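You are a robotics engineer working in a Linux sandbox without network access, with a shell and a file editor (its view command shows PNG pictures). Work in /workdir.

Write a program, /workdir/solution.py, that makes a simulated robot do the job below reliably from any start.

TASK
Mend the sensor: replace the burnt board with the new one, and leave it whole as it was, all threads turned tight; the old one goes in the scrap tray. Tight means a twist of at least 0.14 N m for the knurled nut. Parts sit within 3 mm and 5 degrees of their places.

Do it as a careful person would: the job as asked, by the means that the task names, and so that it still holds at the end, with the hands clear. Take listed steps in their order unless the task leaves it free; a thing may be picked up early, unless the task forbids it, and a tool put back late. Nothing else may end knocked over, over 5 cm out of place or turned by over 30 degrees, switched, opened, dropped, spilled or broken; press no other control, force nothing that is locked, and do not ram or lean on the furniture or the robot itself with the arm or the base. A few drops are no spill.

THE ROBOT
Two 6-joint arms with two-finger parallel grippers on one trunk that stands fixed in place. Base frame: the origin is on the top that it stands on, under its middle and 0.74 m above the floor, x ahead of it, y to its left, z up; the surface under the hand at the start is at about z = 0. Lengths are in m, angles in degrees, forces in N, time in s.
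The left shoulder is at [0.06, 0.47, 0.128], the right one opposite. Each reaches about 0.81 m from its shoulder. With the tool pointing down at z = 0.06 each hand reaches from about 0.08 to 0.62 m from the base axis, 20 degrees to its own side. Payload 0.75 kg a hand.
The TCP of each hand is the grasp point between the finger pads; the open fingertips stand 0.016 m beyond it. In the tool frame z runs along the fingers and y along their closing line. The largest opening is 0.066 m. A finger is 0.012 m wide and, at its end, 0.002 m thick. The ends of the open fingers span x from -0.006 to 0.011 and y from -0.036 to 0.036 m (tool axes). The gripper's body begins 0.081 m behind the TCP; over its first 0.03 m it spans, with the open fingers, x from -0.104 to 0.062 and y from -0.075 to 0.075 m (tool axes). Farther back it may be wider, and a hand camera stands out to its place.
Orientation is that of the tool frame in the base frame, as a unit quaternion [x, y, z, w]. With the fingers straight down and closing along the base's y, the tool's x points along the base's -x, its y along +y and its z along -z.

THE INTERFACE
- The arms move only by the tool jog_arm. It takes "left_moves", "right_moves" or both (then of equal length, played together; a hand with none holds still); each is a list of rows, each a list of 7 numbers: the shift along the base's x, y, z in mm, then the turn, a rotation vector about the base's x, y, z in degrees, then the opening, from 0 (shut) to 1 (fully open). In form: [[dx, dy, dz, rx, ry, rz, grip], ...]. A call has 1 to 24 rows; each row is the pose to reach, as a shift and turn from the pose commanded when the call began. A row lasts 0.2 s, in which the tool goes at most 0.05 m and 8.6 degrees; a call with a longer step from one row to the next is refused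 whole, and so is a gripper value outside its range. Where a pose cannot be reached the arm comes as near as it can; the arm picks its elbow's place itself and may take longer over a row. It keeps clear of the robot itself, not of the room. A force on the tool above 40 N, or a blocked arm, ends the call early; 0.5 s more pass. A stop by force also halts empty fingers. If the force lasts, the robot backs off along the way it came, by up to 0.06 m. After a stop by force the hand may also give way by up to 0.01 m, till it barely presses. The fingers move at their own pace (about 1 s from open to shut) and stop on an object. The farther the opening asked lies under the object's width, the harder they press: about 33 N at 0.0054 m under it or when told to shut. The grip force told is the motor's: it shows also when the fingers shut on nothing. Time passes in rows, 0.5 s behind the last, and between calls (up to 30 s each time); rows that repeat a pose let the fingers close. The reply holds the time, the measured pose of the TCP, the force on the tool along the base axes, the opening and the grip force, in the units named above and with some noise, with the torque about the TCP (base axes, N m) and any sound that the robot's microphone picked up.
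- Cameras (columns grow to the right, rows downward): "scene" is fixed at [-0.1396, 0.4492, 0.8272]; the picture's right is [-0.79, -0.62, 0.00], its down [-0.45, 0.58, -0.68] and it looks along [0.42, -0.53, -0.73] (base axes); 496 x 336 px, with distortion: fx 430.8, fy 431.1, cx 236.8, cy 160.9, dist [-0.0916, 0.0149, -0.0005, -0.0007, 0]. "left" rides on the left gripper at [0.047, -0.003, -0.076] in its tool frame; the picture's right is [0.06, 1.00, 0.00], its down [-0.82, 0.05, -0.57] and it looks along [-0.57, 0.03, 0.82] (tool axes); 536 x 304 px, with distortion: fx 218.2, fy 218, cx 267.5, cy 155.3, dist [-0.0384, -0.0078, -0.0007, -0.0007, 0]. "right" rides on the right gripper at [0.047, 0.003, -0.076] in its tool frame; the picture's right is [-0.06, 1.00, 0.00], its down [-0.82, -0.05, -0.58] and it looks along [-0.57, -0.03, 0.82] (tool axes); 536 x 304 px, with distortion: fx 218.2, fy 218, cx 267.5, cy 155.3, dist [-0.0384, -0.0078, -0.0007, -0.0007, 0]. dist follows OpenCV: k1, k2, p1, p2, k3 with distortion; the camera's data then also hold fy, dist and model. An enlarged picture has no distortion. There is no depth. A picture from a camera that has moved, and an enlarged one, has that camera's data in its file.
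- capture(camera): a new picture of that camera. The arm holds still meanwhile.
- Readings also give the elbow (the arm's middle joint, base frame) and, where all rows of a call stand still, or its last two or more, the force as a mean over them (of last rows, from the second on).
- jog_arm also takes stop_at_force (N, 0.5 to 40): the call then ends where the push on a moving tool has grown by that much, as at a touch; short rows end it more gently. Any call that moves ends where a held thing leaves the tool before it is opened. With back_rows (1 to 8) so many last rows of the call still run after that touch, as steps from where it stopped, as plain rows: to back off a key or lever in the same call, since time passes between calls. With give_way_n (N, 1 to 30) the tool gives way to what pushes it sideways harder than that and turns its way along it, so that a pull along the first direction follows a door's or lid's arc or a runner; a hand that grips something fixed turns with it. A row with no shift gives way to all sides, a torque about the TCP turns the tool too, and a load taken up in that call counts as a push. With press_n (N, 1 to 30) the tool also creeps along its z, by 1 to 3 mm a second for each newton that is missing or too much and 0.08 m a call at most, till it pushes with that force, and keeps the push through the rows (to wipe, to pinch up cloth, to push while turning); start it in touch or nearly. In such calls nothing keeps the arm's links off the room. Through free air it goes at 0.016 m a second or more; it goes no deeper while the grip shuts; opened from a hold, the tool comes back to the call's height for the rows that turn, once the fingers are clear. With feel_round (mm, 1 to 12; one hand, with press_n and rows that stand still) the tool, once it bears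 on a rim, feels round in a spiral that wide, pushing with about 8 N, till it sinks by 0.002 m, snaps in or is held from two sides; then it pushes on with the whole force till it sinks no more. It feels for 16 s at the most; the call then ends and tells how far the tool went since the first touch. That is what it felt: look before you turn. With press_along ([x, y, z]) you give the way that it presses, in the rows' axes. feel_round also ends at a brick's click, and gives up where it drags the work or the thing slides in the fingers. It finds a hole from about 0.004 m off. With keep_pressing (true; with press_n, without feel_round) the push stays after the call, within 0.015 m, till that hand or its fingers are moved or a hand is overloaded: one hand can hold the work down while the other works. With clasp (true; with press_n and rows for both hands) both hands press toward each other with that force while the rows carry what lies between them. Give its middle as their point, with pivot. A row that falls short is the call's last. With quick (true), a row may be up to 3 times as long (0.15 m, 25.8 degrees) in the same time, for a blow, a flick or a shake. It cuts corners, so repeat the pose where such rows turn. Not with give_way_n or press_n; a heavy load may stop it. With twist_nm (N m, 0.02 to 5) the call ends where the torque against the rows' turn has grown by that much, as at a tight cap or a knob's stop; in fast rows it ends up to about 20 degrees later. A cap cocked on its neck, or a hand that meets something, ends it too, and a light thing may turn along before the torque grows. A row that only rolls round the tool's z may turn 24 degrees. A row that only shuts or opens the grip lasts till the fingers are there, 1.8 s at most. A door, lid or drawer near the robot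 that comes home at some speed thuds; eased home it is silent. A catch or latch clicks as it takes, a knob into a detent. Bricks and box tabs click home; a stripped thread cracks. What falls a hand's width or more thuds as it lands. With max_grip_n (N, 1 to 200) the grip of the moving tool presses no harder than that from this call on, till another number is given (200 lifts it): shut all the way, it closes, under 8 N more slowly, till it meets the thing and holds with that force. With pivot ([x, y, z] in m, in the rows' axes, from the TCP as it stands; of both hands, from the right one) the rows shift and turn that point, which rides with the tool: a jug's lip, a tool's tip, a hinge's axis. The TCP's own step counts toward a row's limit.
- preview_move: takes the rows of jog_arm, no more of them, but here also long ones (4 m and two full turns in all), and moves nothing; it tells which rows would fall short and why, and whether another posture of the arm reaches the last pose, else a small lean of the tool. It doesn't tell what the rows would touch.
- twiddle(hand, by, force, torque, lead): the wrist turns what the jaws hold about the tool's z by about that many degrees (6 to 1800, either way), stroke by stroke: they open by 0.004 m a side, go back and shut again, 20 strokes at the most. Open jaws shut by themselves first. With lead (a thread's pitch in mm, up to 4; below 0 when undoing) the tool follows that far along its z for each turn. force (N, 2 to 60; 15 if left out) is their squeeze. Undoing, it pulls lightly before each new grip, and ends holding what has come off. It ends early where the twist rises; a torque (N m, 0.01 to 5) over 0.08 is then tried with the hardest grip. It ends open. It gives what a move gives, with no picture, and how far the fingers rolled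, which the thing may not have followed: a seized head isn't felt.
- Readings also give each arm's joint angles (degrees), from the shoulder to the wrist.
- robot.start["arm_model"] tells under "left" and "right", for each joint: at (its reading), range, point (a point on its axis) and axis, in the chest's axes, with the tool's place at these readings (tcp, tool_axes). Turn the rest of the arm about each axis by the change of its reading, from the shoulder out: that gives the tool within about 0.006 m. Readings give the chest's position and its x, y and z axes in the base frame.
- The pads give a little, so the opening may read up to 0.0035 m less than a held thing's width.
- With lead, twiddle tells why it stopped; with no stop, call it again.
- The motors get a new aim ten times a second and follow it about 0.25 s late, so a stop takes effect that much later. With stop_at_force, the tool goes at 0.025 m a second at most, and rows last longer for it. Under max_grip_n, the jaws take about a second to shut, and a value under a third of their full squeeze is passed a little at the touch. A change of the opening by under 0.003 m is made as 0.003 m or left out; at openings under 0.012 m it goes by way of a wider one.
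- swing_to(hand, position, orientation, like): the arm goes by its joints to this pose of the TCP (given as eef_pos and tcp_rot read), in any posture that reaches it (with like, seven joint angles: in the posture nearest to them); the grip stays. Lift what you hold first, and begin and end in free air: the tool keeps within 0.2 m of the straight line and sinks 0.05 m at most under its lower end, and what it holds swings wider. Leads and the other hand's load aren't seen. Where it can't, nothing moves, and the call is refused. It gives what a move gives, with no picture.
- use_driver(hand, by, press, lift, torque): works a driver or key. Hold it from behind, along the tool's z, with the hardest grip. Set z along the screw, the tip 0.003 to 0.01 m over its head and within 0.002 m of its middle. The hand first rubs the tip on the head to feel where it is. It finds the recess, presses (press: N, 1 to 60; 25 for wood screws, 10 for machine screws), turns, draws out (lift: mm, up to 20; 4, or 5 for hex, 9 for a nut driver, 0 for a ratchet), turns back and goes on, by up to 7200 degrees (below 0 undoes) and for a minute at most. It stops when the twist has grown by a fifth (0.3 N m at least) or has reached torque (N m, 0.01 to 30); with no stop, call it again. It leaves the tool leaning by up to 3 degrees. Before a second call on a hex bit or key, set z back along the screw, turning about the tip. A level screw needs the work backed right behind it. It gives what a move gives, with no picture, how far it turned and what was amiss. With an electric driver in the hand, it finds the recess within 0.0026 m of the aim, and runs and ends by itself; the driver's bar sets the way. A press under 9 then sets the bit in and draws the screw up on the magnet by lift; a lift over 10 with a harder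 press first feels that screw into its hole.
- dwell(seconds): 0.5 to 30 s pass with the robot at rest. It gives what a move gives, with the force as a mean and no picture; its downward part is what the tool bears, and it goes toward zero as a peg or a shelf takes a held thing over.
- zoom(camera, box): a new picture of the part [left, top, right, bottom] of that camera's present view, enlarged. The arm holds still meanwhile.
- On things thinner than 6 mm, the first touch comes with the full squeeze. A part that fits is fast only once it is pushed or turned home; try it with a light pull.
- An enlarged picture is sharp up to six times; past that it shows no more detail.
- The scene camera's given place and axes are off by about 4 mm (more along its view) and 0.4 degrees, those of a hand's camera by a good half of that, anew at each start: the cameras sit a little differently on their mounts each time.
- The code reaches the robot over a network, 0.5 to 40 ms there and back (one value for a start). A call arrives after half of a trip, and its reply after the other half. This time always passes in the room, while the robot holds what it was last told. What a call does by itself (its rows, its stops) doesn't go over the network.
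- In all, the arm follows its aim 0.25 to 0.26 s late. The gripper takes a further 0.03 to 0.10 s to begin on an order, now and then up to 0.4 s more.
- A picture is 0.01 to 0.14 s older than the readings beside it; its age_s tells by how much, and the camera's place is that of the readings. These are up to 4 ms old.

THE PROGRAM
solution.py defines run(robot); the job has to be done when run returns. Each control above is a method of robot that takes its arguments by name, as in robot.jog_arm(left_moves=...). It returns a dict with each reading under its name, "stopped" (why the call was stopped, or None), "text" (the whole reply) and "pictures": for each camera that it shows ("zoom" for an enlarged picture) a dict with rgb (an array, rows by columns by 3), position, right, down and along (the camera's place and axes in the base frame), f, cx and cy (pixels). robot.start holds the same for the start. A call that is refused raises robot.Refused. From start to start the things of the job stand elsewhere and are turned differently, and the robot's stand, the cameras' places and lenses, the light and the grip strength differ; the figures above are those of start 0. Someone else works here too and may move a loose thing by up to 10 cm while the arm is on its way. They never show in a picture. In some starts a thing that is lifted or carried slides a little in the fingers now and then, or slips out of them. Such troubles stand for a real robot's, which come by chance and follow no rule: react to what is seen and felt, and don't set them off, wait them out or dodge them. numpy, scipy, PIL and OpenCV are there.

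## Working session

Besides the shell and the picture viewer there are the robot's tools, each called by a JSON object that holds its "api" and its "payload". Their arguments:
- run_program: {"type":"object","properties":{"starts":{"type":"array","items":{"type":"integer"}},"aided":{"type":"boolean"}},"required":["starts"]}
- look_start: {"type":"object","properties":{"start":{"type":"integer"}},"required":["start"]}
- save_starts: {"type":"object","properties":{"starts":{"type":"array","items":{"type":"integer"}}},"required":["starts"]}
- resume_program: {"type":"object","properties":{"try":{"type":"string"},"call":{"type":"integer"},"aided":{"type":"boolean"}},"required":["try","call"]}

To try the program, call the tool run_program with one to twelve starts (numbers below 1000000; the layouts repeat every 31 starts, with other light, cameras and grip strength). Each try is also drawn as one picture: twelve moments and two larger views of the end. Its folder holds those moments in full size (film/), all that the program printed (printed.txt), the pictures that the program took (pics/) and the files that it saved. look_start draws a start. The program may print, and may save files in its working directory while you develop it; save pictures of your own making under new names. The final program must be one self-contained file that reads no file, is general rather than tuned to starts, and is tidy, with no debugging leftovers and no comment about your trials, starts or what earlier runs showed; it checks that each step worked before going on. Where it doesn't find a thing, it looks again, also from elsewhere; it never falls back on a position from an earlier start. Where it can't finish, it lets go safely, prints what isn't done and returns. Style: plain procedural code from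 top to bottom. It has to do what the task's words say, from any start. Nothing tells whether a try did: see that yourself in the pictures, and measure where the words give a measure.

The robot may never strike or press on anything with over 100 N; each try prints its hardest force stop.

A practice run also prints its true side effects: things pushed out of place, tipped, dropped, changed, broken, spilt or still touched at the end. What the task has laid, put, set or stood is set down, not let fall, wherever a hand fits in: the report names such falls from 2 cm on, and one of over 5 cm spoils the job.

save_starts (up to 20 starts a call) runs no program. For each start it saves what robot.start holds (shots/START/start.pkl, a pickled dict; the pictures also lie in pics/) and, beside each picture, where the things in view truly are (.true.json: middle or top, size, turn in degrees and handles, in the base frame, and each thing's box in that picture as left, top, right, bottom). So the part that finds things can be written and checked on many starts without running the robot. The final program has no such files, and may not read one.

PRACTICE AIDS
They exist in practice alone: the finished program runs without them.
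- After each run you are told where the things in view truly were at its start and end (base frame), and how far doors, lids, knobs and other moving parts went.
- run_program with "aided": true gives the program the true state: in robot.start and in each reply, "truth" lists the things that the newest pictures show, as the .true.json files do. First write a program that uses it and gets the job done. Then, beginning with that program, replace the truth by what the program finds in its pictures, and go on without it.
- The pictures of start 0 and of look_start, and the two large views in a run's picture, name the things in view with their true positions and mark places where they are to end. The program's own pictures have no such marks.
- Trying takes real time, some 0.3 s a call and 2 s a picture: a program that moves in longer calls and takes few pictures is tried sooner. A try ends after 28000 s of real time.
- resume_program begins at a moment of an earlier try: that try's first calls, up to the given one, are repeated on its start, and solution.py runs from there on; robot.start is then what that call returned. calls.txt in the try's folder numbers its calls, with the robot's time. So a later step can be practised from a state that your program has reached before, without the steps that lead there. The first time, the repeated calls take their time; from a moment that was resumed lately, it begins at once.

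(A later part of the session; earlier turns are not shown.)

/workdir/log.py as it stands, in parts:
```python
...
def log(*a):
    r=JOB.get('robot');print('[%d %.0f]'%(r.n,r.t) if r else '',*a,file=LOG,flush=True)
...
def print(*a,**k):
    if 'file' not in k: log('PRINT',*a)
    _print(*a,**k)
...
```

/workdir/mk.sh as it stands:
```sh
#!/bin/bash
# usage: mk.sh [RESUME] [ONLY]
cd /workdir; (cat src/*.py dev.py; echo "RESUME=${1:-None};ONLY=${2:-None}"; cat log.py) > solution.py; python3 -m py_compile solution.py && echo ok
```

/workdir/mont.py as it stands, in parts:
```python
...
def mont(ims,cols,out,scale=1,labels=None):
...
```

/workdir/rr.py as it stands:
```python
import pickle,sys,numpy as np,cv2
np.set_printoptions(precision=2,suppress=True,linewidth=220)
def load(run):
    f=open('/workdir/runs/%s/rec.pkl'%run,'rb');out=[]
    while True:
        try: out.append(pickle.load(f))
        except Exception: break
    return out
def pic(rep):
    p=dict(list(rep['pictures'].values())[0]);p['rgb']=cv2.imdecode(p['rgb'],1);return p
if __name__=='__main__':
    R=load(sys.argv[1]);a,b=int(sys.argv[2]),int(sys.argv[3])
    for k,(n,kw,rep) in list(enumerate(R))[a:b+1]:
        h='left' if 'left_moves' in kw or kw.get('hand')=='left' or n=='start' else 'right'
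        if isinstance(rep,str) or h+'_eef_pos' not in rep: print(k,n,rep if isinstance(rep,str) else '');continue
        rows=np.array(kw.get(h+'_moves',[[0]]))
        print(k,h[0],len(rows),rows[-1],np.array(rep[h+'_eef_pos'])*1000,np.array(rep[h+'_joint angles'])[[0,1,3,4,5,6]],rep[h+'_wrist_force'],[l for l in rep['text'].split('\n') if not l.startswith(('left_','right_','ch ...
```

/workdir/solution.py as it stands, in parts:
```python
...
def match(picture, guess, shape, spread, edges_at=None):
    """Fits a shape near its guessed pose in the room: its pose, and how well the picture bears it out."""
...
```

View /workdir/runs/049_start2178/film.png

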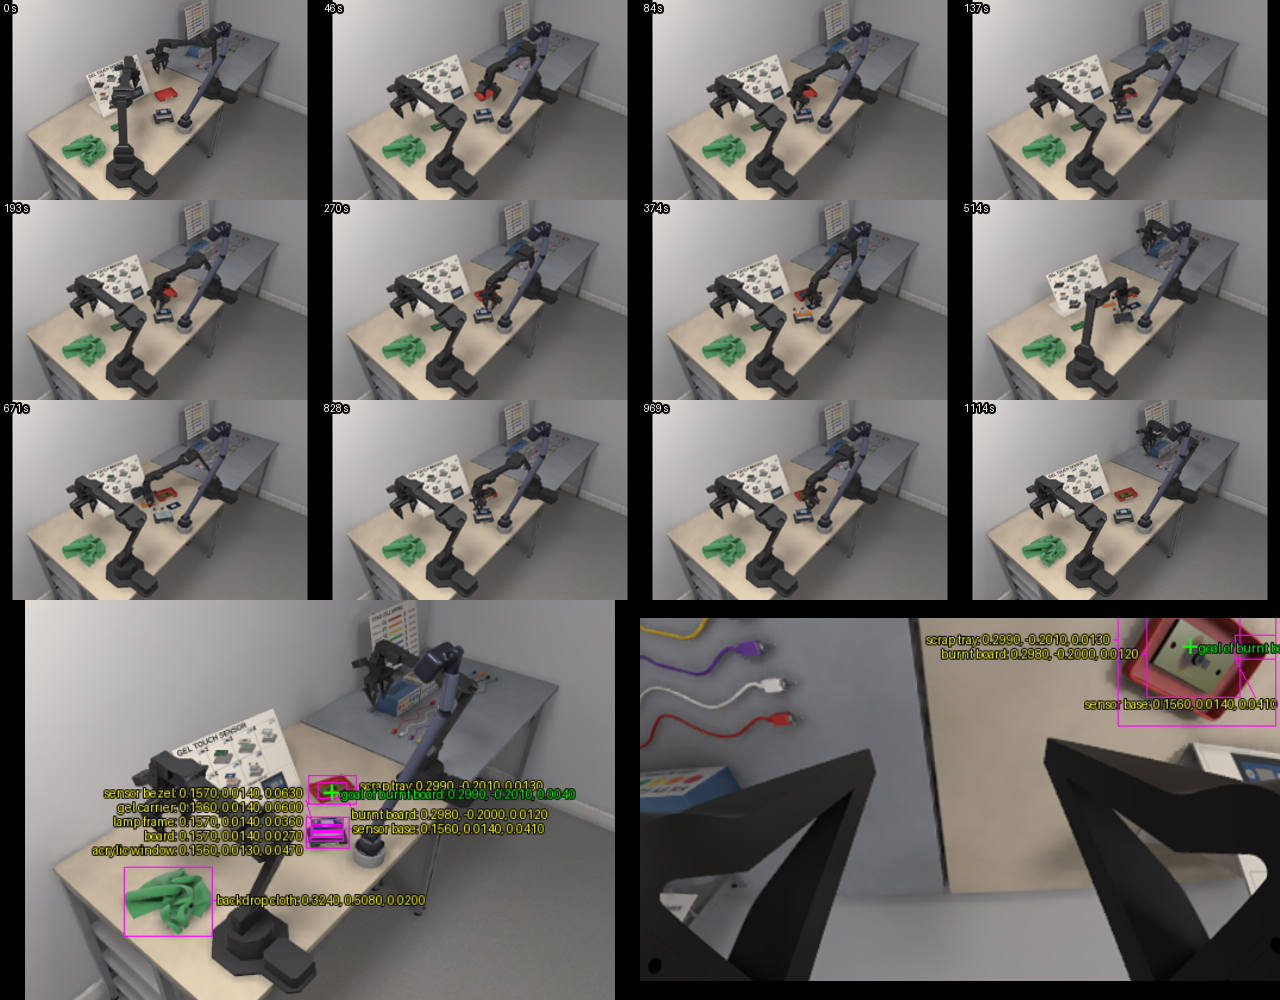

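```bash
cd /workdir; ls runs/049_start2179 runs/049_start2178/film; ls runs/049_start2178/pics | tail -6; for r in 2179 2186; do grep -n -i "limit\|force on" runs/049_start$r/calls.txt | cut -c1-300| head -3; done; sed -n 1,3p runs/049_start2179/calls.txt | cut -c1-300
```

```text
runs/049_start2178/film:
00_0s.png
01_46s.png
02_84s.png
03_137s.png
04_193s.png
05_270s.png
06_374s.png
07_514s.png
08_671s.png
09_828s.png
10_969s.png
11_1114s.png

runs/049_start2179:
calls.txt
film
film.png
pics
printed.txt
solution.py
958_zoom.json
958_zoom.png
972_zoom.json
972_zoom.png
983_zoom.json
983_zoom.png
1 1.6 s jog_arm
2 7.1 s jog_arm
3 8.8 s jog_arm
```

```bash
cd /workdir && ls runs/049_start2178/pics | grep -c png; ls runs/049_start2178/pics | grep png | tail -12 | tr '\n' ' '; cat mont.py; python3 - <<'EOF'
import glob,cv2
from mont import mont
f=sorted(glob.glob('/workdir/runs/049_start2178/pics/*.png'))[-9:]
mont([cv2.imread(x)[...,::-1].copy() for x in f],3,'m.png',0.8,[x.split('/')[-1] for x in f])
EOF
grep -v "jog_arm$\|zoom$\|capture$" runs/049_start2179/calls.txt | head; cat runs/049_start2179/printed.txt
```

```text
205
895_zoom.png 901_zoom.png 903_zoom.png 905_zoom.png 908_zoom.png 914_zoom.png 923_zoom.png 937_zoom.png 946_zoom.png 958_zoom.png 972_zoom.png 983_zoom.png import sys,numpy as np
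from PIL import Image,ImageDraw
def mont(ims,cols,out,scale=1,labels=None):
    ims=[Image.open(i).convert('RGB') if isinstance(i,str) else Image.fromarray(i) for i in ims]
    if scale!=1: ims=[i.resize((int(i.width*scale),int(i.height*scale)),Image.LANCZOS) for i in ims]
    w=max(i.width for i in ims);h=max(i.height for i in ims)
    rows=(len(ims)+cols-1)//cols
    M=Image.new('RGB',(w*cols,h*rows))
    for k,i in enumerate(ims):
        if labels: ImageDraw.Draw(i).text((3,3),str(labels[k]),fill=(255,255,0))
        M.paste(i,((k%cols)*w,(k//cols)*h))
    M.save(out)
if __name__=='__main__':
    f=sys.argv[4:]
    mont(f,int(sys.argv[2]),sys.argv[1],float(sys.argv[3]),[x.split('/')[-1] for x in f])
Trying again: the fingers did not get the far nut
Trying again: the fingers met something on their way down
The sensor is mended, both nuts are tight and the burnt board is in the scrap tray.
```

View /workdir/m.png

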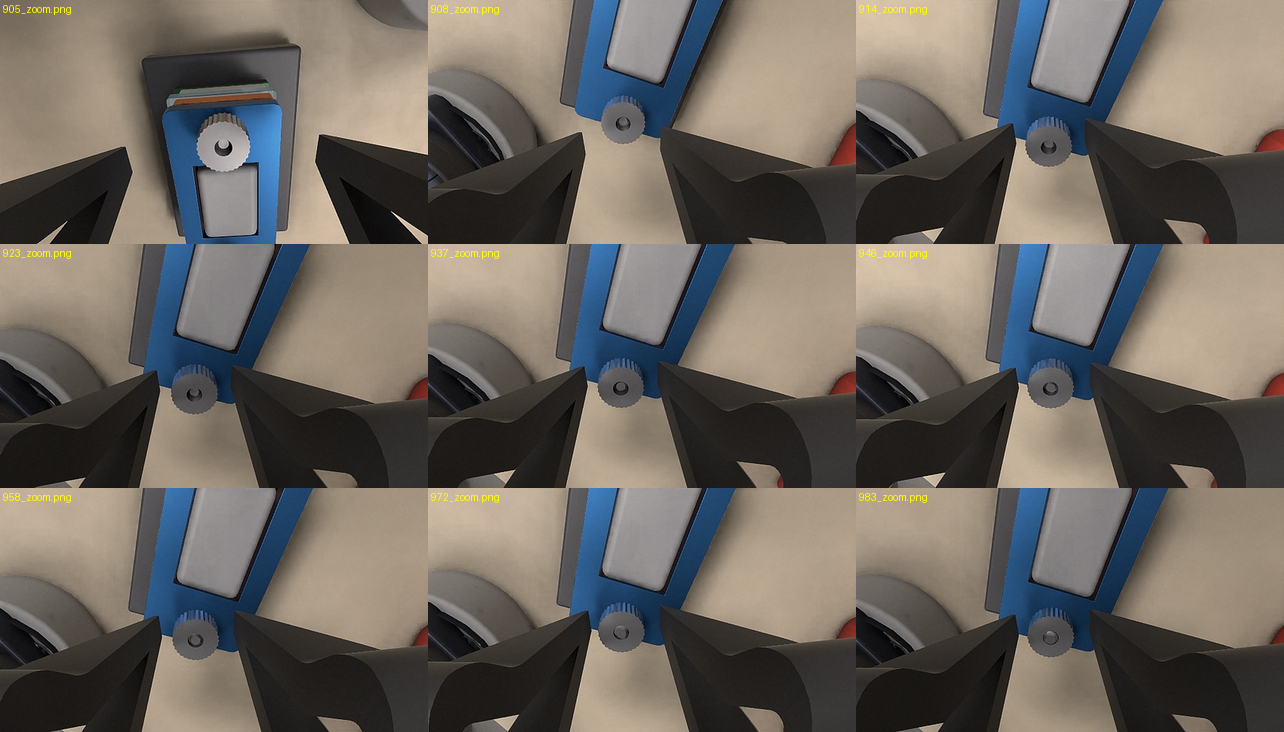

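```bash
cd /workdir && python3 - <<'EOF'
import glob,cv2
from mont import mont
f=sorted(glob.glob('/workdir/runs/049_start2178/pics/*.png'),key=lambda x:int(x.split('/')[-1].split('_')[0]))[-9:]
mont([cv2.imread(x)[...,::-1].copy() for x in f],3,'m.png',0.8,[x.split('/')[-1] for x in f])
EOF
```

```text
(no output)
```

View /workdir/m.png

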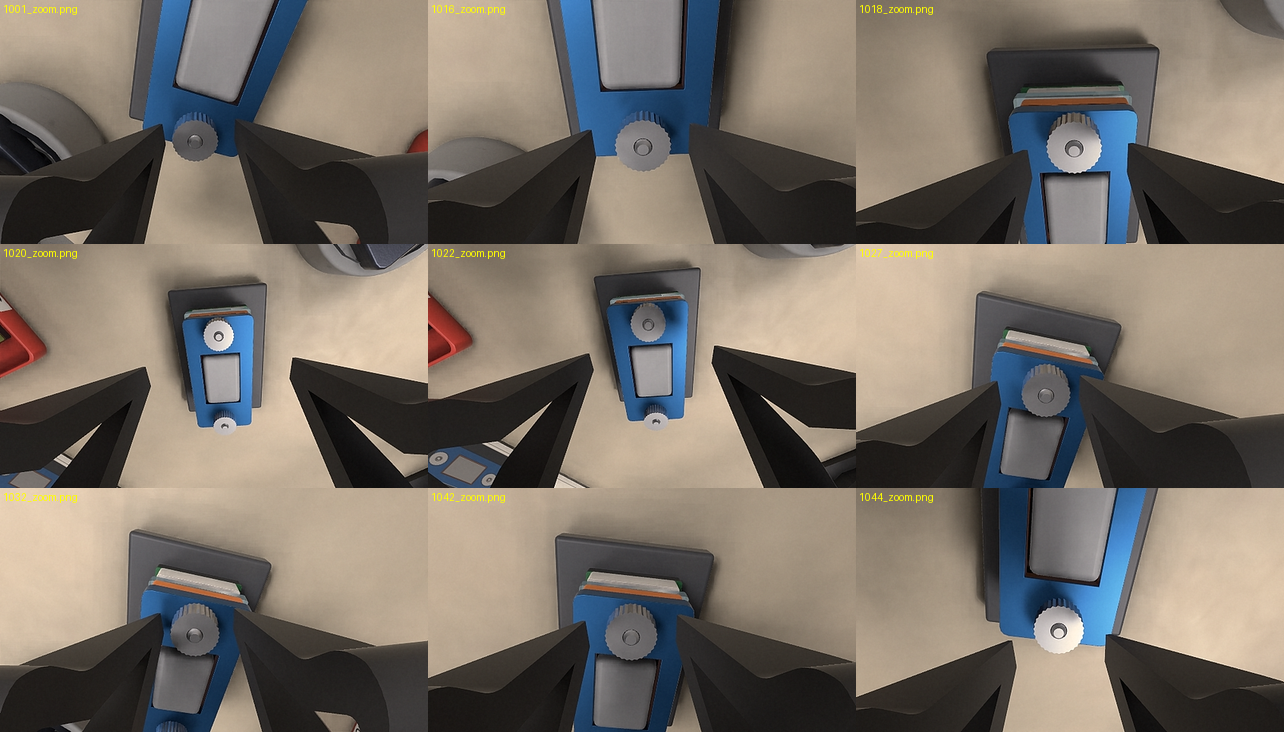

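```bash
cd /workdir && cp solution.py old/solution_049_clean.py && python3 - <<'EOF'
import rr,glob,re
for f in sorted(glob.glob('runs/0[34][0-9]_*/log.txt')):
    run=f.split('/')[1]
    if run[:3] not in('036','037','040','042','044','045','048'): continue
    R=None
    for l in open(f):
        m=re.match(r'\[(\d+) .*(did not get the .*|met something.*)',l)
        if m:
            R=R or rr.load(run);n=int(m[1]);side='left' if 'left_moves' in R[n][1] else 'right'
            print(run,n,m[2][:40],[(round(R[k][2]['time_s'],1),round(R[k][2][side+'_grip_width']*1000,1),R[k][2][side+'_gripper_force'],round(R[k][2][side+'_eef_pos'][2]*1000)) for k in range(n-1,n+2) if R[k][0]=='jog_arm'])
EOF
./mk.sh None None
```

```text
036_start21 319 did not get the gel carrier [(395.3, 66.1, 0.0, 67), (396.6, 49.0, 32.7, 66), (397.3, 49.0, 32.8, 66)]
037_start310 496 did not get the window [(582.9, 65.8, 0.1, 18), (584.5, 0.0, 25.1, 18), (585.2, 0.0, 24.9, 18)]
037_start339 594 met something where it was to be set dow [(736.9, 43.2, 32.6, 38), (739.2, 43.2, 32.9, 35), (740.0, 43.2, 32.6, 36)]
037_start339 605 met something where it was to be set dow [(752.2, 43.2, 32.4, 70), (753.1, 43.2, 33.0, 70), (753.8, 43.2, 33.0, 70)]
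040_start626 949 met something where it was to be set dow [(1055.0, 17.5, 33.2, 83), (1056.5, 17.5, 33.5, 83), (1057.3, 17.5, 32.6, 83)]
040_start626 957 met something where it was to be set dow [(1064.1, 17.5, 33.2, 84), (1066.4, 17.5, 33.2, 84), (1067.1, 17.5, 33.1, 84)]
040_start631 742 did not get the far nut [(850.0, 41.6, 0.1, 19), (851.4, 12.4, 32.9, 19), (852.1, 12.4, 32.6, 19)]
040_start631 760 did not get the far nut [(867.2, 28.8, 0.0, 20), (868.5, 0.0, 26.0, 21), (869.2, 0.0, 25.5, 21)]
040_start641 804 did not get the far nut [(927.0, 41.4, 0.1, 21), (928.3, 0.0, 24.7, 21), (929.0, 0.0, 24.2, 21)]
042_start937 279 met something where it was to be set dow [(357.9, 17.7, 32.5, 84), (359.3, 17.4, 33.0, 84), (360.0, 17.4, 33.2, 84)]
044_start1241 409 did not get the burnt board [(498.3, 66.1, 0.1, 16), (500.1, 0.0, 24.3, 16), (500.8, 0.0, 24.8, 16)]
044_start1244 826 did not get the far nut [(916.1, 41.5, 0.1, 20), (917.7, 0.0, 20.3, 20), (918.4, 0.0, 20.2, 20)]
044_start1247 883 met something on their way down [(978.1, 32.0, 0.1, 94), (978.8, 32.0, 0.1, 96), (979.5, 32.0, 0.0, 95)]
045_start1552 784 did not get the far nut [(909.4, 42.2, 0.1, 18), (910.9, 0.0, 22.6, 18), (911.7, 0.0, 22.8, 18)]
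045_start1556 861 met something where it was to be set dow [(990.3, 15.8, 33.0, 17), (992.6, 15.8, 33.1, 17), (993.3, 15.8, 33.4, 17)]
045_start1556 868 met something where it was to be set dow [(1002.0, 15.8, 33.5, 19), (1003.8, 15.8, 33.1, 20), (1004.5, 15.8, 33.2, 19)]
045_start1560 532 met something on their way down [(639.1, 66.0, 0.1, 45), (640.6, 66.0, 0.1, 42), (641.3, 66.0, 0.1, 43)]
048_start1866 318 did not get the gel carrier [(380.8, 66.0, 0.1, 66), (382.1, 49.0, 33.1, 66), (382.8, 49.0, 32.8, 66)]
048_start1887 976 met something on their way down [(1136.8, 31.6, 0.1, 89), (1137.7, 31.6, 0.1, 94), (1138.4, 31.6, 0.0, 93)]
ok
```

{"api": "run_program", "payload": {"starts": [2179,2186,2182,2484,2491,2495,2497,2506,2508,2510,2489,2496], "aided": true}}

```text
start 2179: the program ran to its end; ended at 1203 s after 985 calls; force stops 0; side effects: none; picture: runs/050_start2179/film.png
truly, at the start (base frame, m): sensor base middle [0.143, 0.142, 0.041], turned -139.0 degrees; board middle [0.29, 0.269, 0.008], turned -106.0 degrees; lamp frame middle [0.143, 0.142, 0.036], turned -139.0 degrees; acrylic window middle [0.143, 0.142, 0.047], turned -139.0 degrees; gel carrier middle [0.143, 0.142, 0.06], turned -139.0 degrees; sensor bezel middle [0.143, 0.142, 0.063], turned -139.0 degrees; knurled nut middle [0.171, 0.167, 0.073], turned -139.0 degrees; knurled nut middle [0.114, 0.117, 0.073], turned -139.0 degrees; burnt board middle [0.143, 0.142, 0.028], turned -139.0 degrees; scrap top [0.333, -0.124, 0.004], turned -83.0 degrees; backdrop cloth middle [0.324, 0.508, 0.02], its own corners [[0.223, 0.583, 0.005], [0.269, 0.487, 0.001], [0.374, 0.417, 0.001], [0.364, 0.628, 0.001]], 28% lying open; scrap tray middle [0.333, -0.124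, 0.013], turned -83.0 degrees
truly, at the end (base frame, m): sensor base middle [0.14, 0.147, 0.041], turned -140.0 degrees; board middle [0.14, 0.146, 0.027], turned -140.0 degrees; lamp frame middle [0.14, 0.147, 0.036], turned -140.0 degrees; acrylic window middle [0.139, 0.147, 0.047], turned -140.0 degrees; gel carrier middle [0.14, 0.147, 0.06], turned -140.0 degrees; sensor bezel middle [0.139, 0.147, 0.063], turned -140.0 degrees; knurled nut middle [0.169, 0.171, 0.073], turned 107.0 degrees; knurled nut middle [0.111, 0.122, 0.073], turned 96.0 degrees; burnt board middle [0.331, -0.123, 0.012], turned -83.0 degrees; scrap top [0.333, -0.124, 0.004], turned -83.0 degrees; backdrop cloth middle [0.324, 0.508, 0.02], its own corners [[0.223, 0.583, 0.005], [0.269, 0.487, 0.001], [0.374, 0.417, 0.001], [0.364, 0.628, 0.001]], 28% lying open
The sensor is mended, both nuts are tight and the burnt board is in the scrap tray.

start 2186: the program ran to its end; ended at 1151 s after 993 calls; force stops 0; side effects: none; picture: runs/050_start2186/film.png
truly, at the start (base frame, m): sensor base middle [0.11, 0.196, 0.041], turned -137.0 degrees; board middle [0.294, 0.298, 0.008], turned -90.0 degrees; lamp frame middle [0.11, 0.196, 0.036], turned -137.0 degrees; acrylic window middle [0.11, 0.196, 0.047], turned -137.0 degrees; gel carrier middle [0.11, 0.196, 0.06], turned -137.0 degrees; sensor bezel middle [0.11, 0.196, 0.063], turned -137.0 degrees; knurled nut middle [0.138, 0.222, 0.073], turned -137.0 degrees; knurled nut middle [0.083, 0.17, 0.073], turned -137.0 degrees; burnt board middle [0.11, 0.196, 0.028], turned -137.0 degrees; scrap top [0.268, -0.2, 0.004], turned -60.0 degrees; scrap tray middle [0.268, -0.2, 0.013], turned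 -60.0 degrees; backdrop cloth middle [0.324, 0.508, 0.02], its own corners [[0.223, 0.583, 0.005], [0.269, 0.487, 0.001], [0.374, 0.417, 0.001], [0.364, 0.628, 0.001]], 28% lying open; touch sensor leaflet middle [0.554, 0.133, 0.133], turned -92.0 degrees
truly, at the end (base frame, m): sensor base middle [0.109, 0.198, 0.041], turned -136.0 degrees; board middle [0.109, 0.198, 0.027], turned -135.0 degrees; lamp frame middle [0.108, 0.198, 0.036], turned -136.0 degrees; acrylic window middle [0.109, 0.198, 0.047], turned -136.0 degrees; gel carrier middle [0.108, 0.198, 0.06], turned -136.0 degrees; sensor bezel middle [0.108, 0.198, 0.063], turned -136.0 degrees; knurled nut middle [0.136, 0.225, 0.073], turned 99.0 degrees; knurled nut middle [0.082, 0.172, 0.073], turned 133.0 degrees; burnt board middle [0.267, -0.2, 0.012], turned -60.0 degrees; scrap top [0.268, -0.2, 0.004], turned -60.0 degrees; backdrop cloth middle [0.324, 0.508, 0.02], its own corners [[0.223, 0.583, 0.005], [0.269, 0.487, 0.001], [0.374, 0.417, 0.001], [0.364, 0.628, 0.001]], 28% lying open; scrap tray middle [0.268, -0.2, 0.013], turned -60.0 degrees
The sensor is mended, both nuts are tight and the burnt board is in the scrap tray.

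start 2182: the program ran to its end; ended at 1118 s after 958 calls; force stops 0; side effects: none; picture: runs/050_start2182/film.png
truly, at the start (base frame, m): sensor base middle [0.157, 0.077, 0.041], turned -126.0 degrees; board middle [0.32, 0.244, 0.008], turned -105.0 degrees; lamp frame middle [0.157, 0.077, 0.036], turned -126.0 degrees; acrylic window middle [0.157, 0.077, 0.047], turned -126.0 degrees; gel carrier middle [0.157, 0.077, 0.06], turned -126.0 degrees; sensor bezel middle [0.157, 0.077, 0.063], turned -126.0 degrees; knurled nut middle [0.179, 0.108, 0.073], turned -126.0 degrees; knurled nut middle [0.134, 0.046, 0.073], turned -126.0 degrees; burnt board middle [0.157, 0.077, 0.028], turned -126.0 degrees; scrap top [0.301, -0.188, 0.004], turned -129.0 degrees; touch sensor leaflet middle [0.54, 0.126, 0.133], turned -89.0 degrees; scrap tray middle [0.301, -0.188, 0.013], turned -129.0 degrees; backdrop cloth middle [0.324, 0.458, 0.02], its own corners [[0.223, 0.533, 0.005], [0.269, 0.437, 0.001], [0.374, 0.367, 0.001], [0.364, 0.578, 0.001]], 28% lying open
truly, at the end (base frame, m): sensor base middle [0.156, 0.079, 0.041], turned -125.0 degrees; board middle [0.156, 0.078, 0.027], turned -125.0 degrees; lamp frame middle [0.156, 0.078, 0.036], turned -125.0 degrees; acrylic window middle [0.156, 0.078, 0.047], turned -126.0 degrees; gel carrier middle [0.155, 0.078, 0.06], turned -126.0 degrees; sensor bezel middle [0.156, 0.078, 0.063], turned -126.0 degrees; knurled nut middle [0.178, 0.11, 0.073], turned 123.0 degrees; knurled nut middle [0.134, 0.048, 0.073], turned 124.0 degrees; burnt board middle [0.302, -0.188, 0.012], turned -129.0 degrees; scrap top [0.301, -0.188, 0.004], turned -129.0 degrees; backdrop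 cloth middle [0.324, 0.458, 0.02], its own corners [[0.223, 0.533, 0.005], [0.269, 0.437, 0.001], [0.374, 0.367, 0.001], [0.364, 0.578, 0.001]], 28% lying open; scrap tray middle [0.301, -0.188, 0.013], turned -129.0 degrees
Trying again: the gel carrier slipped from the fingers
Trying again: the gel carrier slipped from the fingers
The sensor is mended, both nuts are tight and the burnt board is in the scrap tray.

start 2484: the program ran to its end; ended at 1171 s after 1065 calls; force stops 0; side effects: none; picture: runs/050_start2484/film.png
truly, at the start (base frame, m): sensor base middle [0.154, 0.017, 0.041], turned -131.0 degrees; board middle [0.32, 0.257, 0.008], turned -103.0 degrees; lamp frame middle [0.154, 0.017, 0.036], turned -131.0 degrees; acrylic window middle [0.154, 0.017, 0.047], turned -131.0 degrees; gel carrier middle [0.154, 0.017, 0.06], turned -131.0 degrees; sensor bezel middle [0.154, 0.017, 0.063], turned -131.0 degrees; knurled nut middle [0.179, 0.046, 0.073], turned -131.0 degrees; knurled nut middle [0.129, -0.012, 0.073], turned -131.0 degrees; burnt board middle [0.154, 0.017, 0.028], turned -131.0 degrees; scrap top [0.333, -0.24, 0.004], turned -101.0 degrees; scrap tray middle [0.333, -0.24, 0.013], turned -101.0 degrees; touch sensor leaflet middle [0.541, 0.124, 0.133], turned -104.0 degrees
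truly, at the end (base frame, m): sensor base middle [0.156, 0.018, 0.041], turned -131.0 degrees; board middle [0.156, 0.019, 0.027], turned -132.0 degrees; lamp frame middle [0.156, 0.018, 0.036], turned -131.0 degrees; acrylic window middle [0.156, 0.017, 0.047], turned -132.0 degrees; gel carrier middle [0.156, 0.018, 0.06], turned -131.0 degrees; sensor bezel middle [0.156, 0.019, 0.063], turned -131.0 degrees; knurled nut middle [0.181, 0.047, 0.073], turned 122.0 degrees; knurled nut middle [0.131, -0.01, 0.073], turned 139.0 degrees; burnt board middle [0.331, -0.241, 0.012], turned -101.0 degrees; scrap top [0.333, -0.24, 0.004], turned -101.0 degrees; backdrop cloth middle [0.324, 0.508, 0.02], its own corners [[0.223, 0.583, 0.005], [0.269, 0.487, 0.001], [0.374, 0.417, 0.001], [0.364, 0.628, 0.001]], 28% lying open; scrap tray middle [0.333, -0.24, 0.013], turned -101.0 degrees
The sensor is mended, both nuts are tight and the burnt board is in the scrap tray.

start 2491: the program ran to its end; ended at 1066 s after 912 calls; force stops 0; side effects: none; picture: runs/050_start2491/film.png
truly, at the start (base frame, m): sensor base middle [0.154, -0.037, 0.041], turned -113.0 degrees; board middle [0.305, 0.313, 0.008], turned -89.0 degrees; lamp frame middle [0.154, -0.037, 0.036], turned -113.0 degrees; acrylic window middle [0.154, -0.037, 0.047], turned -113.0 degrees; gel carrier middle [0.154, -0.037, 0.06], turned -113.0 degrees; sensor bezel middle [0.154, -0.037, 0.063], turned -113.0 degrees; knurled nut middle [0.168, -0.002, 0.073], turned -113.0 degrees; knurled nut middle [0.139, -0.073, 0.073], turned -113.0 degrees; burnt board middle [0.154, -0.037, 0.028], turned -113.0 degrees; scrap top [0.288, -0.193, 0.004], turned -90.0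 degrees; touch sensor leaflet middle [0.55, 0.076, 0.133], turned -107.0 degrees; scrap tray middle [0.288, -0.193, 0.013], turned -90.0 degrees
truly, at the end (base frame, m): sensor base middle [0.154, -0.038, 0.041], turned -113.0 degrees; board middle [0.153, -0.039, 0.027], turned -113.0 degrees; lamp frame middle [0.154, -0.038, 0.036], turned -113.0 degrees; acrylic window middle [0.154, -0.038, 0.047], turned -113.0 degrees; gel carrier middle [0.154, -0.037, 0.06], turned -113.0 degrees; sensor bezel middle [0.154, -0.038, 0.063], turned -113.0 degrees; knurled nut middle [0.169, -0.003, 0.073], turned 168.0 degrees; knurled nut middle [0.139, -0.073, 0.073], turned 179.0 degrees; burnt board middle [0.289, -0.192, 0.012], turned -90.0 degrees; scrap top [0.289, -0.193, 0.004], turned -90.0 degrees; backdrop cloth middle [0.324, 0.508, 0.02], its own corners [[0.223, 0.583, 0.005], [0.269, 0.487, 0.001], [0.374, 0.417, 0.001], [0.364, 0.628, 0.001]], 28% lying open; scrap tray middle [0.289, -0.193, 0.013], turned -90.0 degrees
The sensor is mended, both nuts are tight and the burnt board is in the scrap tray.

start 2495: the program ran to its end; ended at 1409 s after 1310 calls; force stops 0; side effects: none; picture: runs/050_start2495/film.png
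truly, at the start (base frame, m): sensor base middle [0.296, 0.03, 0.041], turned -59.0 degrees; board middle [0.312, 0.327, 0.008], turned -97.0 degrees; lamp frame middle [0.296, 0.03, 0.036], turned -59.0 degrees; acrylic window middle [0.296, 0.03, 0.047], turned -59.0 degrees; gel carrier middle [0.296, 0.03, 0.06], turned -59.0 degrees; sensor bezel middle [0.296, 0.03, 0.063], turned -59.0 degrees; knurled nut middle [0.276, 0.062, 0.073], turned -59.0 degrees; knurled nut middle [0.315, -0.003, 0.073], turned -59.0 degrees; burnt board middle [0.296, 0.03, 0.028], turned -59.0 degrees; scrap top [0.303, -0.148, 0.004], turned -82.0 degrees; scrap tray middle [0.303, -0.148, 0.013], turned -82.0 degrees; touch sensor leaflet middle [0.539, 0.007, 0.133], turned -105.0 degrees; backdrop cloth middle [0.324, 0.508, 0.02], its own corners [[0.223, 0.583, 0.005], [0.269, 0.487, 0.001], [0.374, 0.417, 0.001], [0.364, 0.628, 0.001]], 28% lying open
truly, at the end (base frame, m): sensor base middle [0.296, 0.032, 0.041], turned -57.0 degrees; board middle [0.296, 0.032, 0.027], turned -58.0 degrees; lamp frame middle [0.297, 0.032, 0.036], turned -58.0 degrees; acrylic window middle [0.296, 0.032, 0.047], turned -57.0 degrees; gel carrier middle [0.296, 0.032, 0.06], turned -57.0 degrees; sensor bezel middle [0.296, 0.032, 0.063], turned -58.0 degrees; knurled nut middle [0.276, 0.064, 0.073], turned -125.0 degrees; knurled nut middle [0.317, 0.001, 0.073], turned -136.0 degrees; burnt board middle [0.308, -0.146, 0.012], turned -82.0 degrees; scrap top [0.308, -0.146, 0.004], turned -82.0 degrees; backdrop cloth middle [0.324, 0.508, 0.02], its own corners [[0.223, 0.583, 0.005], [0.269, 0.487, 0.001], [0.374, 0.417, 0.001], [0.364, 0.628, 0.001]], 28% lying open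; scrap tray middle [0.308, -0.146, 0.013], turned -82.0 degrees
Trying again: the window does not go onto the studs
Trying again: the window does not go onto the studs
Trying again: the fingers met something on their way down
The sensor is mended, both nuts are tight and the burnt board is in the scrap tray.

start 2497: the program ran to its end; ended at 1210 s after 1013 calls; force stops 0; side effects: none; picture: runs/050_start2497/film.png
truly, at the start (base frame, m): sensor base middle [0.133, 0.17, 0.041], turned -154.0 degrees; board middle [0.333, 0.27, 0.008], turned -102.0 degrees; lamp frame middle [0.133, 0.17, 0.036], turned -154.0 degrees; acrylic window middle [0.133, 0.17, 0.047], turned -154.0 degrees; gel carrier middle [0.133, 0.17, 0.06], turned -154.0 degrees; sensor bezel middle [0.133, 0.17, 0.063], turned -154.0 degrees; knurled nut middle [0.168, 0.186, 0.073], turned -154.0 degrees; knurled nut middle [0.099, 0.153, 0.073], turned -154.0 degrees; burnt board middle [0.133, 0.17, 0.028], turned -154.0 degrees; scrap top [0.325, -0.137, 0.004], turned -95.0 degrees; backdrop cloth middle [0.324, 0.508, 0.02], its own corners [[0.223, 0.583, 0.005], [0.269, 0.487, 0.001], [0.374, 0.417, 0.001], [0.364, 0.628, 0.001]], 28% lying open; scrap tray middle [0.325, -0.137, 0.013], turned -95.0 degrees; touch sensor leaflet middle [0.548, 0.166, 0.133], turned -89.0 degrees
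truly, at the end (base frame, m): sensor base middle [0.133, 0.172, 0.041], turned -152.0 degrees; board middle [0.133, 0.172, 0.027], turned -152.0 degrees; lamp frame middle [0.133, 0.172, 0.036], turned -152.0 degrees; acrylic window middle [0.133, 0.172, 0.047], turned -152.0 degrees; gel carrier middle [0.132, 0.172, 0.06], turned -152.0 degrees; sensor bezel middle [0.132, 0.172, 0.063], turned -152.0 degrees; knurled nut middle [0.166, 0.19, 0.073], turned 71.0 degrees; knurled nut middle [0.099, 0.154, 0.073], turned 80.0 degrees; burnt board middle [0.326, -0.134, 0.012], turned -94.0 degrees; scrap top [0.325, -0.136, 0.004], turned -95.0 degrees; backdrop cloth middle [0.324, 0.508, 0.02], its own corners [[0.223, 0.583, 0.005], [0.269, 0.487, 0.001], [0.374, 0.417, 0.001], [0.364, 0.628, 0.001]], 28% lying open; touch sensor leaflet middle [0.548, 0.166, 0.133], turned -89.0 degrees; scrap tray middle [0.325, -0.136, 0.013], turned -95.0 degrees
Trying again: the near nut does not sit straight in the fingers
The sensor is mended, both nuts are tight and the burnt board is in the scrap tray.

start 2506: the program ran to its end; ended at 1129 s after 975 calls; force stops 0; side effects: none; picture: runs/050_start2506/film.png
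truly, at the start (base frame, m): sensor base middle [0.12, -0.156, 0.041], turned -143.0 degrees; board middle [0.294, 0.195, 0.008], turned -91.0 degrees; lamp frame middle [0.12, -0.156, 0.036], turned -143.0 degrees; acrylic window middle [0.12, -0.156, 0.047], turned -143.0 degrees; gel carrier middle [0.12, -0.156, 0.06], turned -143.0 degrees; sensor bezel middle [0.12, -0.156, 0.063], turned -143.0 degrees; knurled nut middle [0.15, -0.133, 0.073], turned -143.0 degrees; burnt board middle [0.12, -0.156, 0.028], turned -143.0 degrees; scrap top [0.298, -0.223, 0.004], turned -79.0 degrees; backdrop cloth middle [0.324, 0.408, 0.02], its own corners [[0.223, 0.483, 0.005], [0.269, 0.387, 0.001], [0.374, 0.317, 0.001], [0.364, 0.528, 0.001]], 28% lying open; scrap tray middle [0.298, -0.223, 0.013], turned -79.0 degrees
truly, at the end (base frame, m): sensor base middle [0.12, -0.157, 0.041], turned -143.0 degrees; board middle [0.119, -0.157, 0.027], turned -143.0 degrees; lamp frame middle [0.12, -0.156, 0.036], turned -142.0 degrees; acrylic window middle [0.12, -0.156, 0.047], turned -143.0 degrees; gel carrier middle [0.12, -0.156, 0.06], turned -143.0 degrees; sensor bezel middle [0.12, -0.156, 0.063], turned -143.0 degrees; knurled nut middle [0.15, -0.134, 0.073], turned 105.0 degrees; knurled nut middle [0.089, -0.179, 0.073], turned 106.0 degrees; burnt board middle [0.298, -0.222, 0.012], turned -79.0 degrees; scrap top [0.298, -0.223, 0.004], turned -79.0 degrees; backdrop cloth middle [0.324, 0.408, 0.02], its own corners [[0.223, 0.483, 0.005], [0.269, 0.387, 0.001], [0.374, 0.317, 0.001], [0.364, 0.528, 0.001]], 28% lying open; scrap tray middle [0.298, -0.223, 0.013], turned -79.0 degrees
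The sensor is mended, both nuts are tight and the burnt board is in the scrap tray.

start 2508: the program ran to its end; ended at 1151 s after 987 calls; force stops 0; side effects: none; picture: runs/050_start2508/film.png
truly, at the start (base frame, m): sensor base middle [0.205, 0.095, 0.041], turned -107.0 degrees; board middle [0.336, 0.293, 0.008], turned -100.0 degrees; lamp frame middle [0.205, 0.095, 0.036], turned -107.0 degrees; acrylic window middle [0.205, 0.095, 0.047], turned -107.0 degrees; gel carrier middle [0.205, 0.095, 0.06], turned -107.0 degrees; sensor bezel middle [0.205, 0.095, 0.063], turned -107.0 degrees; knurled nut middle [0.216, 0.131, 0.073], turned -107.0 degrees; knurled nut middle [0.194, 0.059, 0.073], turned -107.0 degrees; burnt board middle [0.205, 0.095, 0.028], turned -107.0 degrees; scrap top [0.317, -0.2, 0.004], turned -75.0 degrees; scrap tray middle [0.317, -0.2, 0.013], turned -75.0 degrees; touch sensor leaflet middle [0.561, 0.012, 0.133], turned -105.0 degrees; backdrop cloth middle [0.324, 0.508, 0.02], its own corners [[0.223, 0.583, 0.005], [0.269, 0.487, 0.001], [0.374, 0.417, 0.001], [0.364, 0.628, 0.001]], 28% lying open
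truly, at the end (base frame, m): sensor base middle [0.199, 0.096, 0.041], turned -113.0 degrees; board middle [0.199, 0.096, 0.027], turned -113.0 degrees; lamp frame middle [0.198, 0.096, 0.036], turned -112.0 degrees; acrylic window middle [0.199, 0.097, 0.047], turned -113.0 degrees; gel carrier middle [0.198, 0.097, 0.06], turned -113.0 degrees; sensor bezel middle [0.199, 0.096, 0.063], turned -113.0 degrees; knurled nut middle [0.214, 0.131, 0.073], turned 153.0 degrees; knurled nut middle [0.184, 0.061, 0.073], turned 135.0 degrees; burnt board middle [0.317, -0.199, 0.012], turned -75.0 degrees; scrap top [0.317, -0.2, 0.004], turned -75.0 degrees; backdrop cloth middle [0.324, 0.508, 0.02], its own corners [[0.223, 0.583, 0.005], [0.269, 0.487, 0.001], [0.374, 0.417, 0.001], [0.364, 0.628, 0.001]], 28% lying open; scrap tray middle [0.317, -0.2, 0.013], turned -75.0 degrees
Trying again: the burnt board slipped from the fingers
Trying again: the window slipped from the fingers
The sensor is mended, both nuts are tight and the burnt board is in the scrap tray.

start 2510: the program ran to its end; ended at 1126 s after 981 calls; force stops 0; side effects: none; picture: runs/050_start2510/film.png
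truly, at the start (base frame, m): sensor base middle [0.238, 0.003, 0.041], turned -83.0 degrees; board middle [0.291, 0.3, 0.008], turned -87.0 degrees; lamp frame middle [0.238, 0.003, 0.036], turned -83.0 degrees; acrylic window middle [0.238, 0.003, 0.047], turned -83.0 degrees; gel carrier middle [0.238, 0.003, 0.06], turned -83.0 degrees; sensor bezel middle [0.238, 0.003, 0.063], turned -83.0 degrees; knurled nut middle [0.233, 0.04, 0.073], turned -83.0 degrees; knurled nut middle [0.243, -0.035, 0.073], turned -83.0 degrees; burnt board middle [0.238, 0.003, 0.028], turned -83.0 degrees; scrap top [0.333, -0.229, 0.004], turned -83.0 degrees; scrap tray middle [0.333, -0.229, 0.013], turned -83.0 degrees; touch sensor leaflet middle [0.542, 0.011, 0.133], turned -100.0 degrees
truly, at the end (base frame, m): sensor base middle [0.237, 0.002, 0.041], turned -82.0 degrees; board middle [0.237, 0.001, 0.027], turned -82.0 degrees; lamp frame middle [0.237, 0.001, 0.036], turned -82.0 degrees; acrylic window middle [0.237, 0.002, 0.047], turned -82.0 degrees; gel carrier middle [0.237, 0.002, 0.06], turned -83.0 degrees; sensor bezel middle [0.236, 0.002, 0.063], turned -83.0 degrees; knurled nut middle [0.231, 0.039, 0.073], turned -143.0 degrees; knurled nut middle [0.242, -0.036, 0.073], turned -120.0 degrees; burnt board middle [0.333, -0.228, 0.012], turned -83.0 degrees; scrap top [0.333, -0.228, 0.004], turned -83.0 degrees; backdrop cloth middle [0.324, 0.508, 0.02], its own corners [[0.223, 0.583, 0.005], [0.269, 0.487, 0.001], [0.374, 0.417, 0.001], [0.364, 0.628, 0.001]], 28% lying open; scrap tray middle [0.333, -0.228, 0.013], turned -83.0 degrees
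The sensor is mended, both nuts are tight and the burnt board is in the scrap tray.

start 2489: the program ran to its end; ended at 1215 s after 1013 calls; force stops 0; side effects: none; picture: runs/050_start2489/film.png
truly, at the start (base frame, m): sensor base middle [0.143, 0.142, 0.041], turned -139.0 degrees; board middle [0.29, 0.269, 0.008], turned -106.0 degrees; lamp frame middle [0.143, 0.142, 0.036], turned -139.0 degrees; acrylic window middle [0.143, 0.142, 0.047], turned -139.0 degrees; gel carrier middle [0.143, 0.142, 0.06], turned -139.0 degrees; sensor bezel middle [0.143, 0.142, 0.063], turned -139.0 degrees; knurled nut middle [0.171, 0.167, 0.073], turned -139.0 degrees; knurled nut middle [0.114, 0.117, 0.073], turned -139.0 degrees; burnt board middle [0.143, 0.142, 0.028], turned -139.0 degrees; scrap top [0.333, -0.124, 0.004], turned -83.0 degrees; backdrop cloth middle [0.324, 0.508, 0.02], its own corners [[0.223, 0.583, 0.005], [0.269, 0.487, 0.001], [0.374, 0.417, 0.001], [0.364, 0.628, 0.001]], 28% lying open; scrap tray middle [0.333, -0.124, 0.013], turned -83.0 degrees
truly, at the end (base frame, m): sensor base middle [0.141, 0.144, 0.041], turned -138.0 degrees; board middle [0.141, 0.145, 0.027], turned -138.0 degrees; lamp frame middle [0.141, 0.143, 0.036], turned -139.0 degrees; acrylic window middle [0.141, 0.144, 0.047], turned -138.0 degrees; gel carrier middle [0.141, 0.144, 0.06], turned -138.0 degrees; sensor bezel middle [0.142, 0.144, 0.063], turned -139.0 degrees; knurled nut middle [0.17, 0.169, 0.073], turned 70.0 degrees; knurled nut middle [0.113, 0.119, 0.073], turned 125.0 degrees; burnt board middle [0.332, -0.124, 0.012], turned -82.0 degrees; scrap top [0.333, -0.124, 0.004], turned -83.0 degrees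; backdrop cloth middle [0.324, 0.508, 0.02], its own corners [[0.223, 0.583, 0.005], [0.269, 0.487, 0.001], [0.374, 0.417, 0.001], [0.364, 0.628, 0.001]], 28% lying open
Trying again: the near nut does not sit straight in the fingers
The sensor is mended, both nuts are tight and the burnt board is in the scrap tray.

start 2496: the program ran to its end; ended at 1167 s after 960 calls; force stops 0; side effects: none; picture: runs/050_start2496/film.png
truly, at the start (base frame, m): sensor base middle [0.11, 0.196, 0.041], turned -137.0 degrees; board middle [0.294, 0.298, 0.008], turned -90.0 degrees; lamp frame middle [0.11, 0.196, 0.036], turned -137.0 degrees; acrylic window middle [0.11, 0.196, 0.047], turned -137.0 degrees; gel carrier middle [0.11, 0.196, 0.06], turned -137.0 degrees; sensor bezel middle [0.11, 0.196, 0.063], turned -137.0 degrees; knurled nut middle [0.138, 0.222, 0.073], turned -137.0 degrees; knurled nut middle [0.083, 0.17, 0.073], turned -137.0 degrees; burnt board middle [0.11, 0.196, 0.028], turned -137.0 degrees; scrap top [0.268, -0.2, 0.004], turned -60.0 degrees; backdrop cloth middle [0.324, 0.508, 0.02], its own corners [[0.223, 0.583, 0.005], [0.269, 0.487, 0.001], [0.374, 0.417, 0.001], [0.364, 0.628, 0.001]], 28% lying open; scrap tray middle [0.268, -0.2, 0.013], turned -60.0 degrees; touch sensor leaflet middle [0.554, 0.133, 0.133], turned -92.0 degrees
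truly, at the end (base frame, m): sensor base middle [0.107, 0.199, 0.041], turned -140.0 degrees; board middle [0.107, 0.2, 0.027], turned -140.0 degrees; lamp frame middle [0.107, 0.198, 0.036], turned -140.0 degrees; acrylic window middle [0.107, 0.198, 0.047], turned -140.0 degrees; gel carrier middle [0.106, 0.199, 0.06], turned -140.0 degrees; sensor bezel middle [0.106, 0.199, 0.063], turned -140.0 degrees; knurled nut middle [0.136, 0.224, 0.073], turned 75.0 degrees; knurled nut middle [0.078, 0.175, 0.073], turned 110.0 degrees; burnt board middle [0.268, -0.2, 0.012], turned -60.0 degrees; scrap top [0.268, -0.2, 0.004], turned -60.0 degrees; backdrop cloth middle [0.324, 0.508, 0.02], its own corners [[0.223, 0.583, 0.005], [0.269, 0.487, 0.001], [0.374, 0.417, 0.001], [0.364, 0.628, 0.001]], 28% lying open; scrap tray middle [0.268, -0.2, 0.013], turned -60.0 degrees
The sensor is mended, both nuts are tight and the burnt board is in the scrap tray.
```

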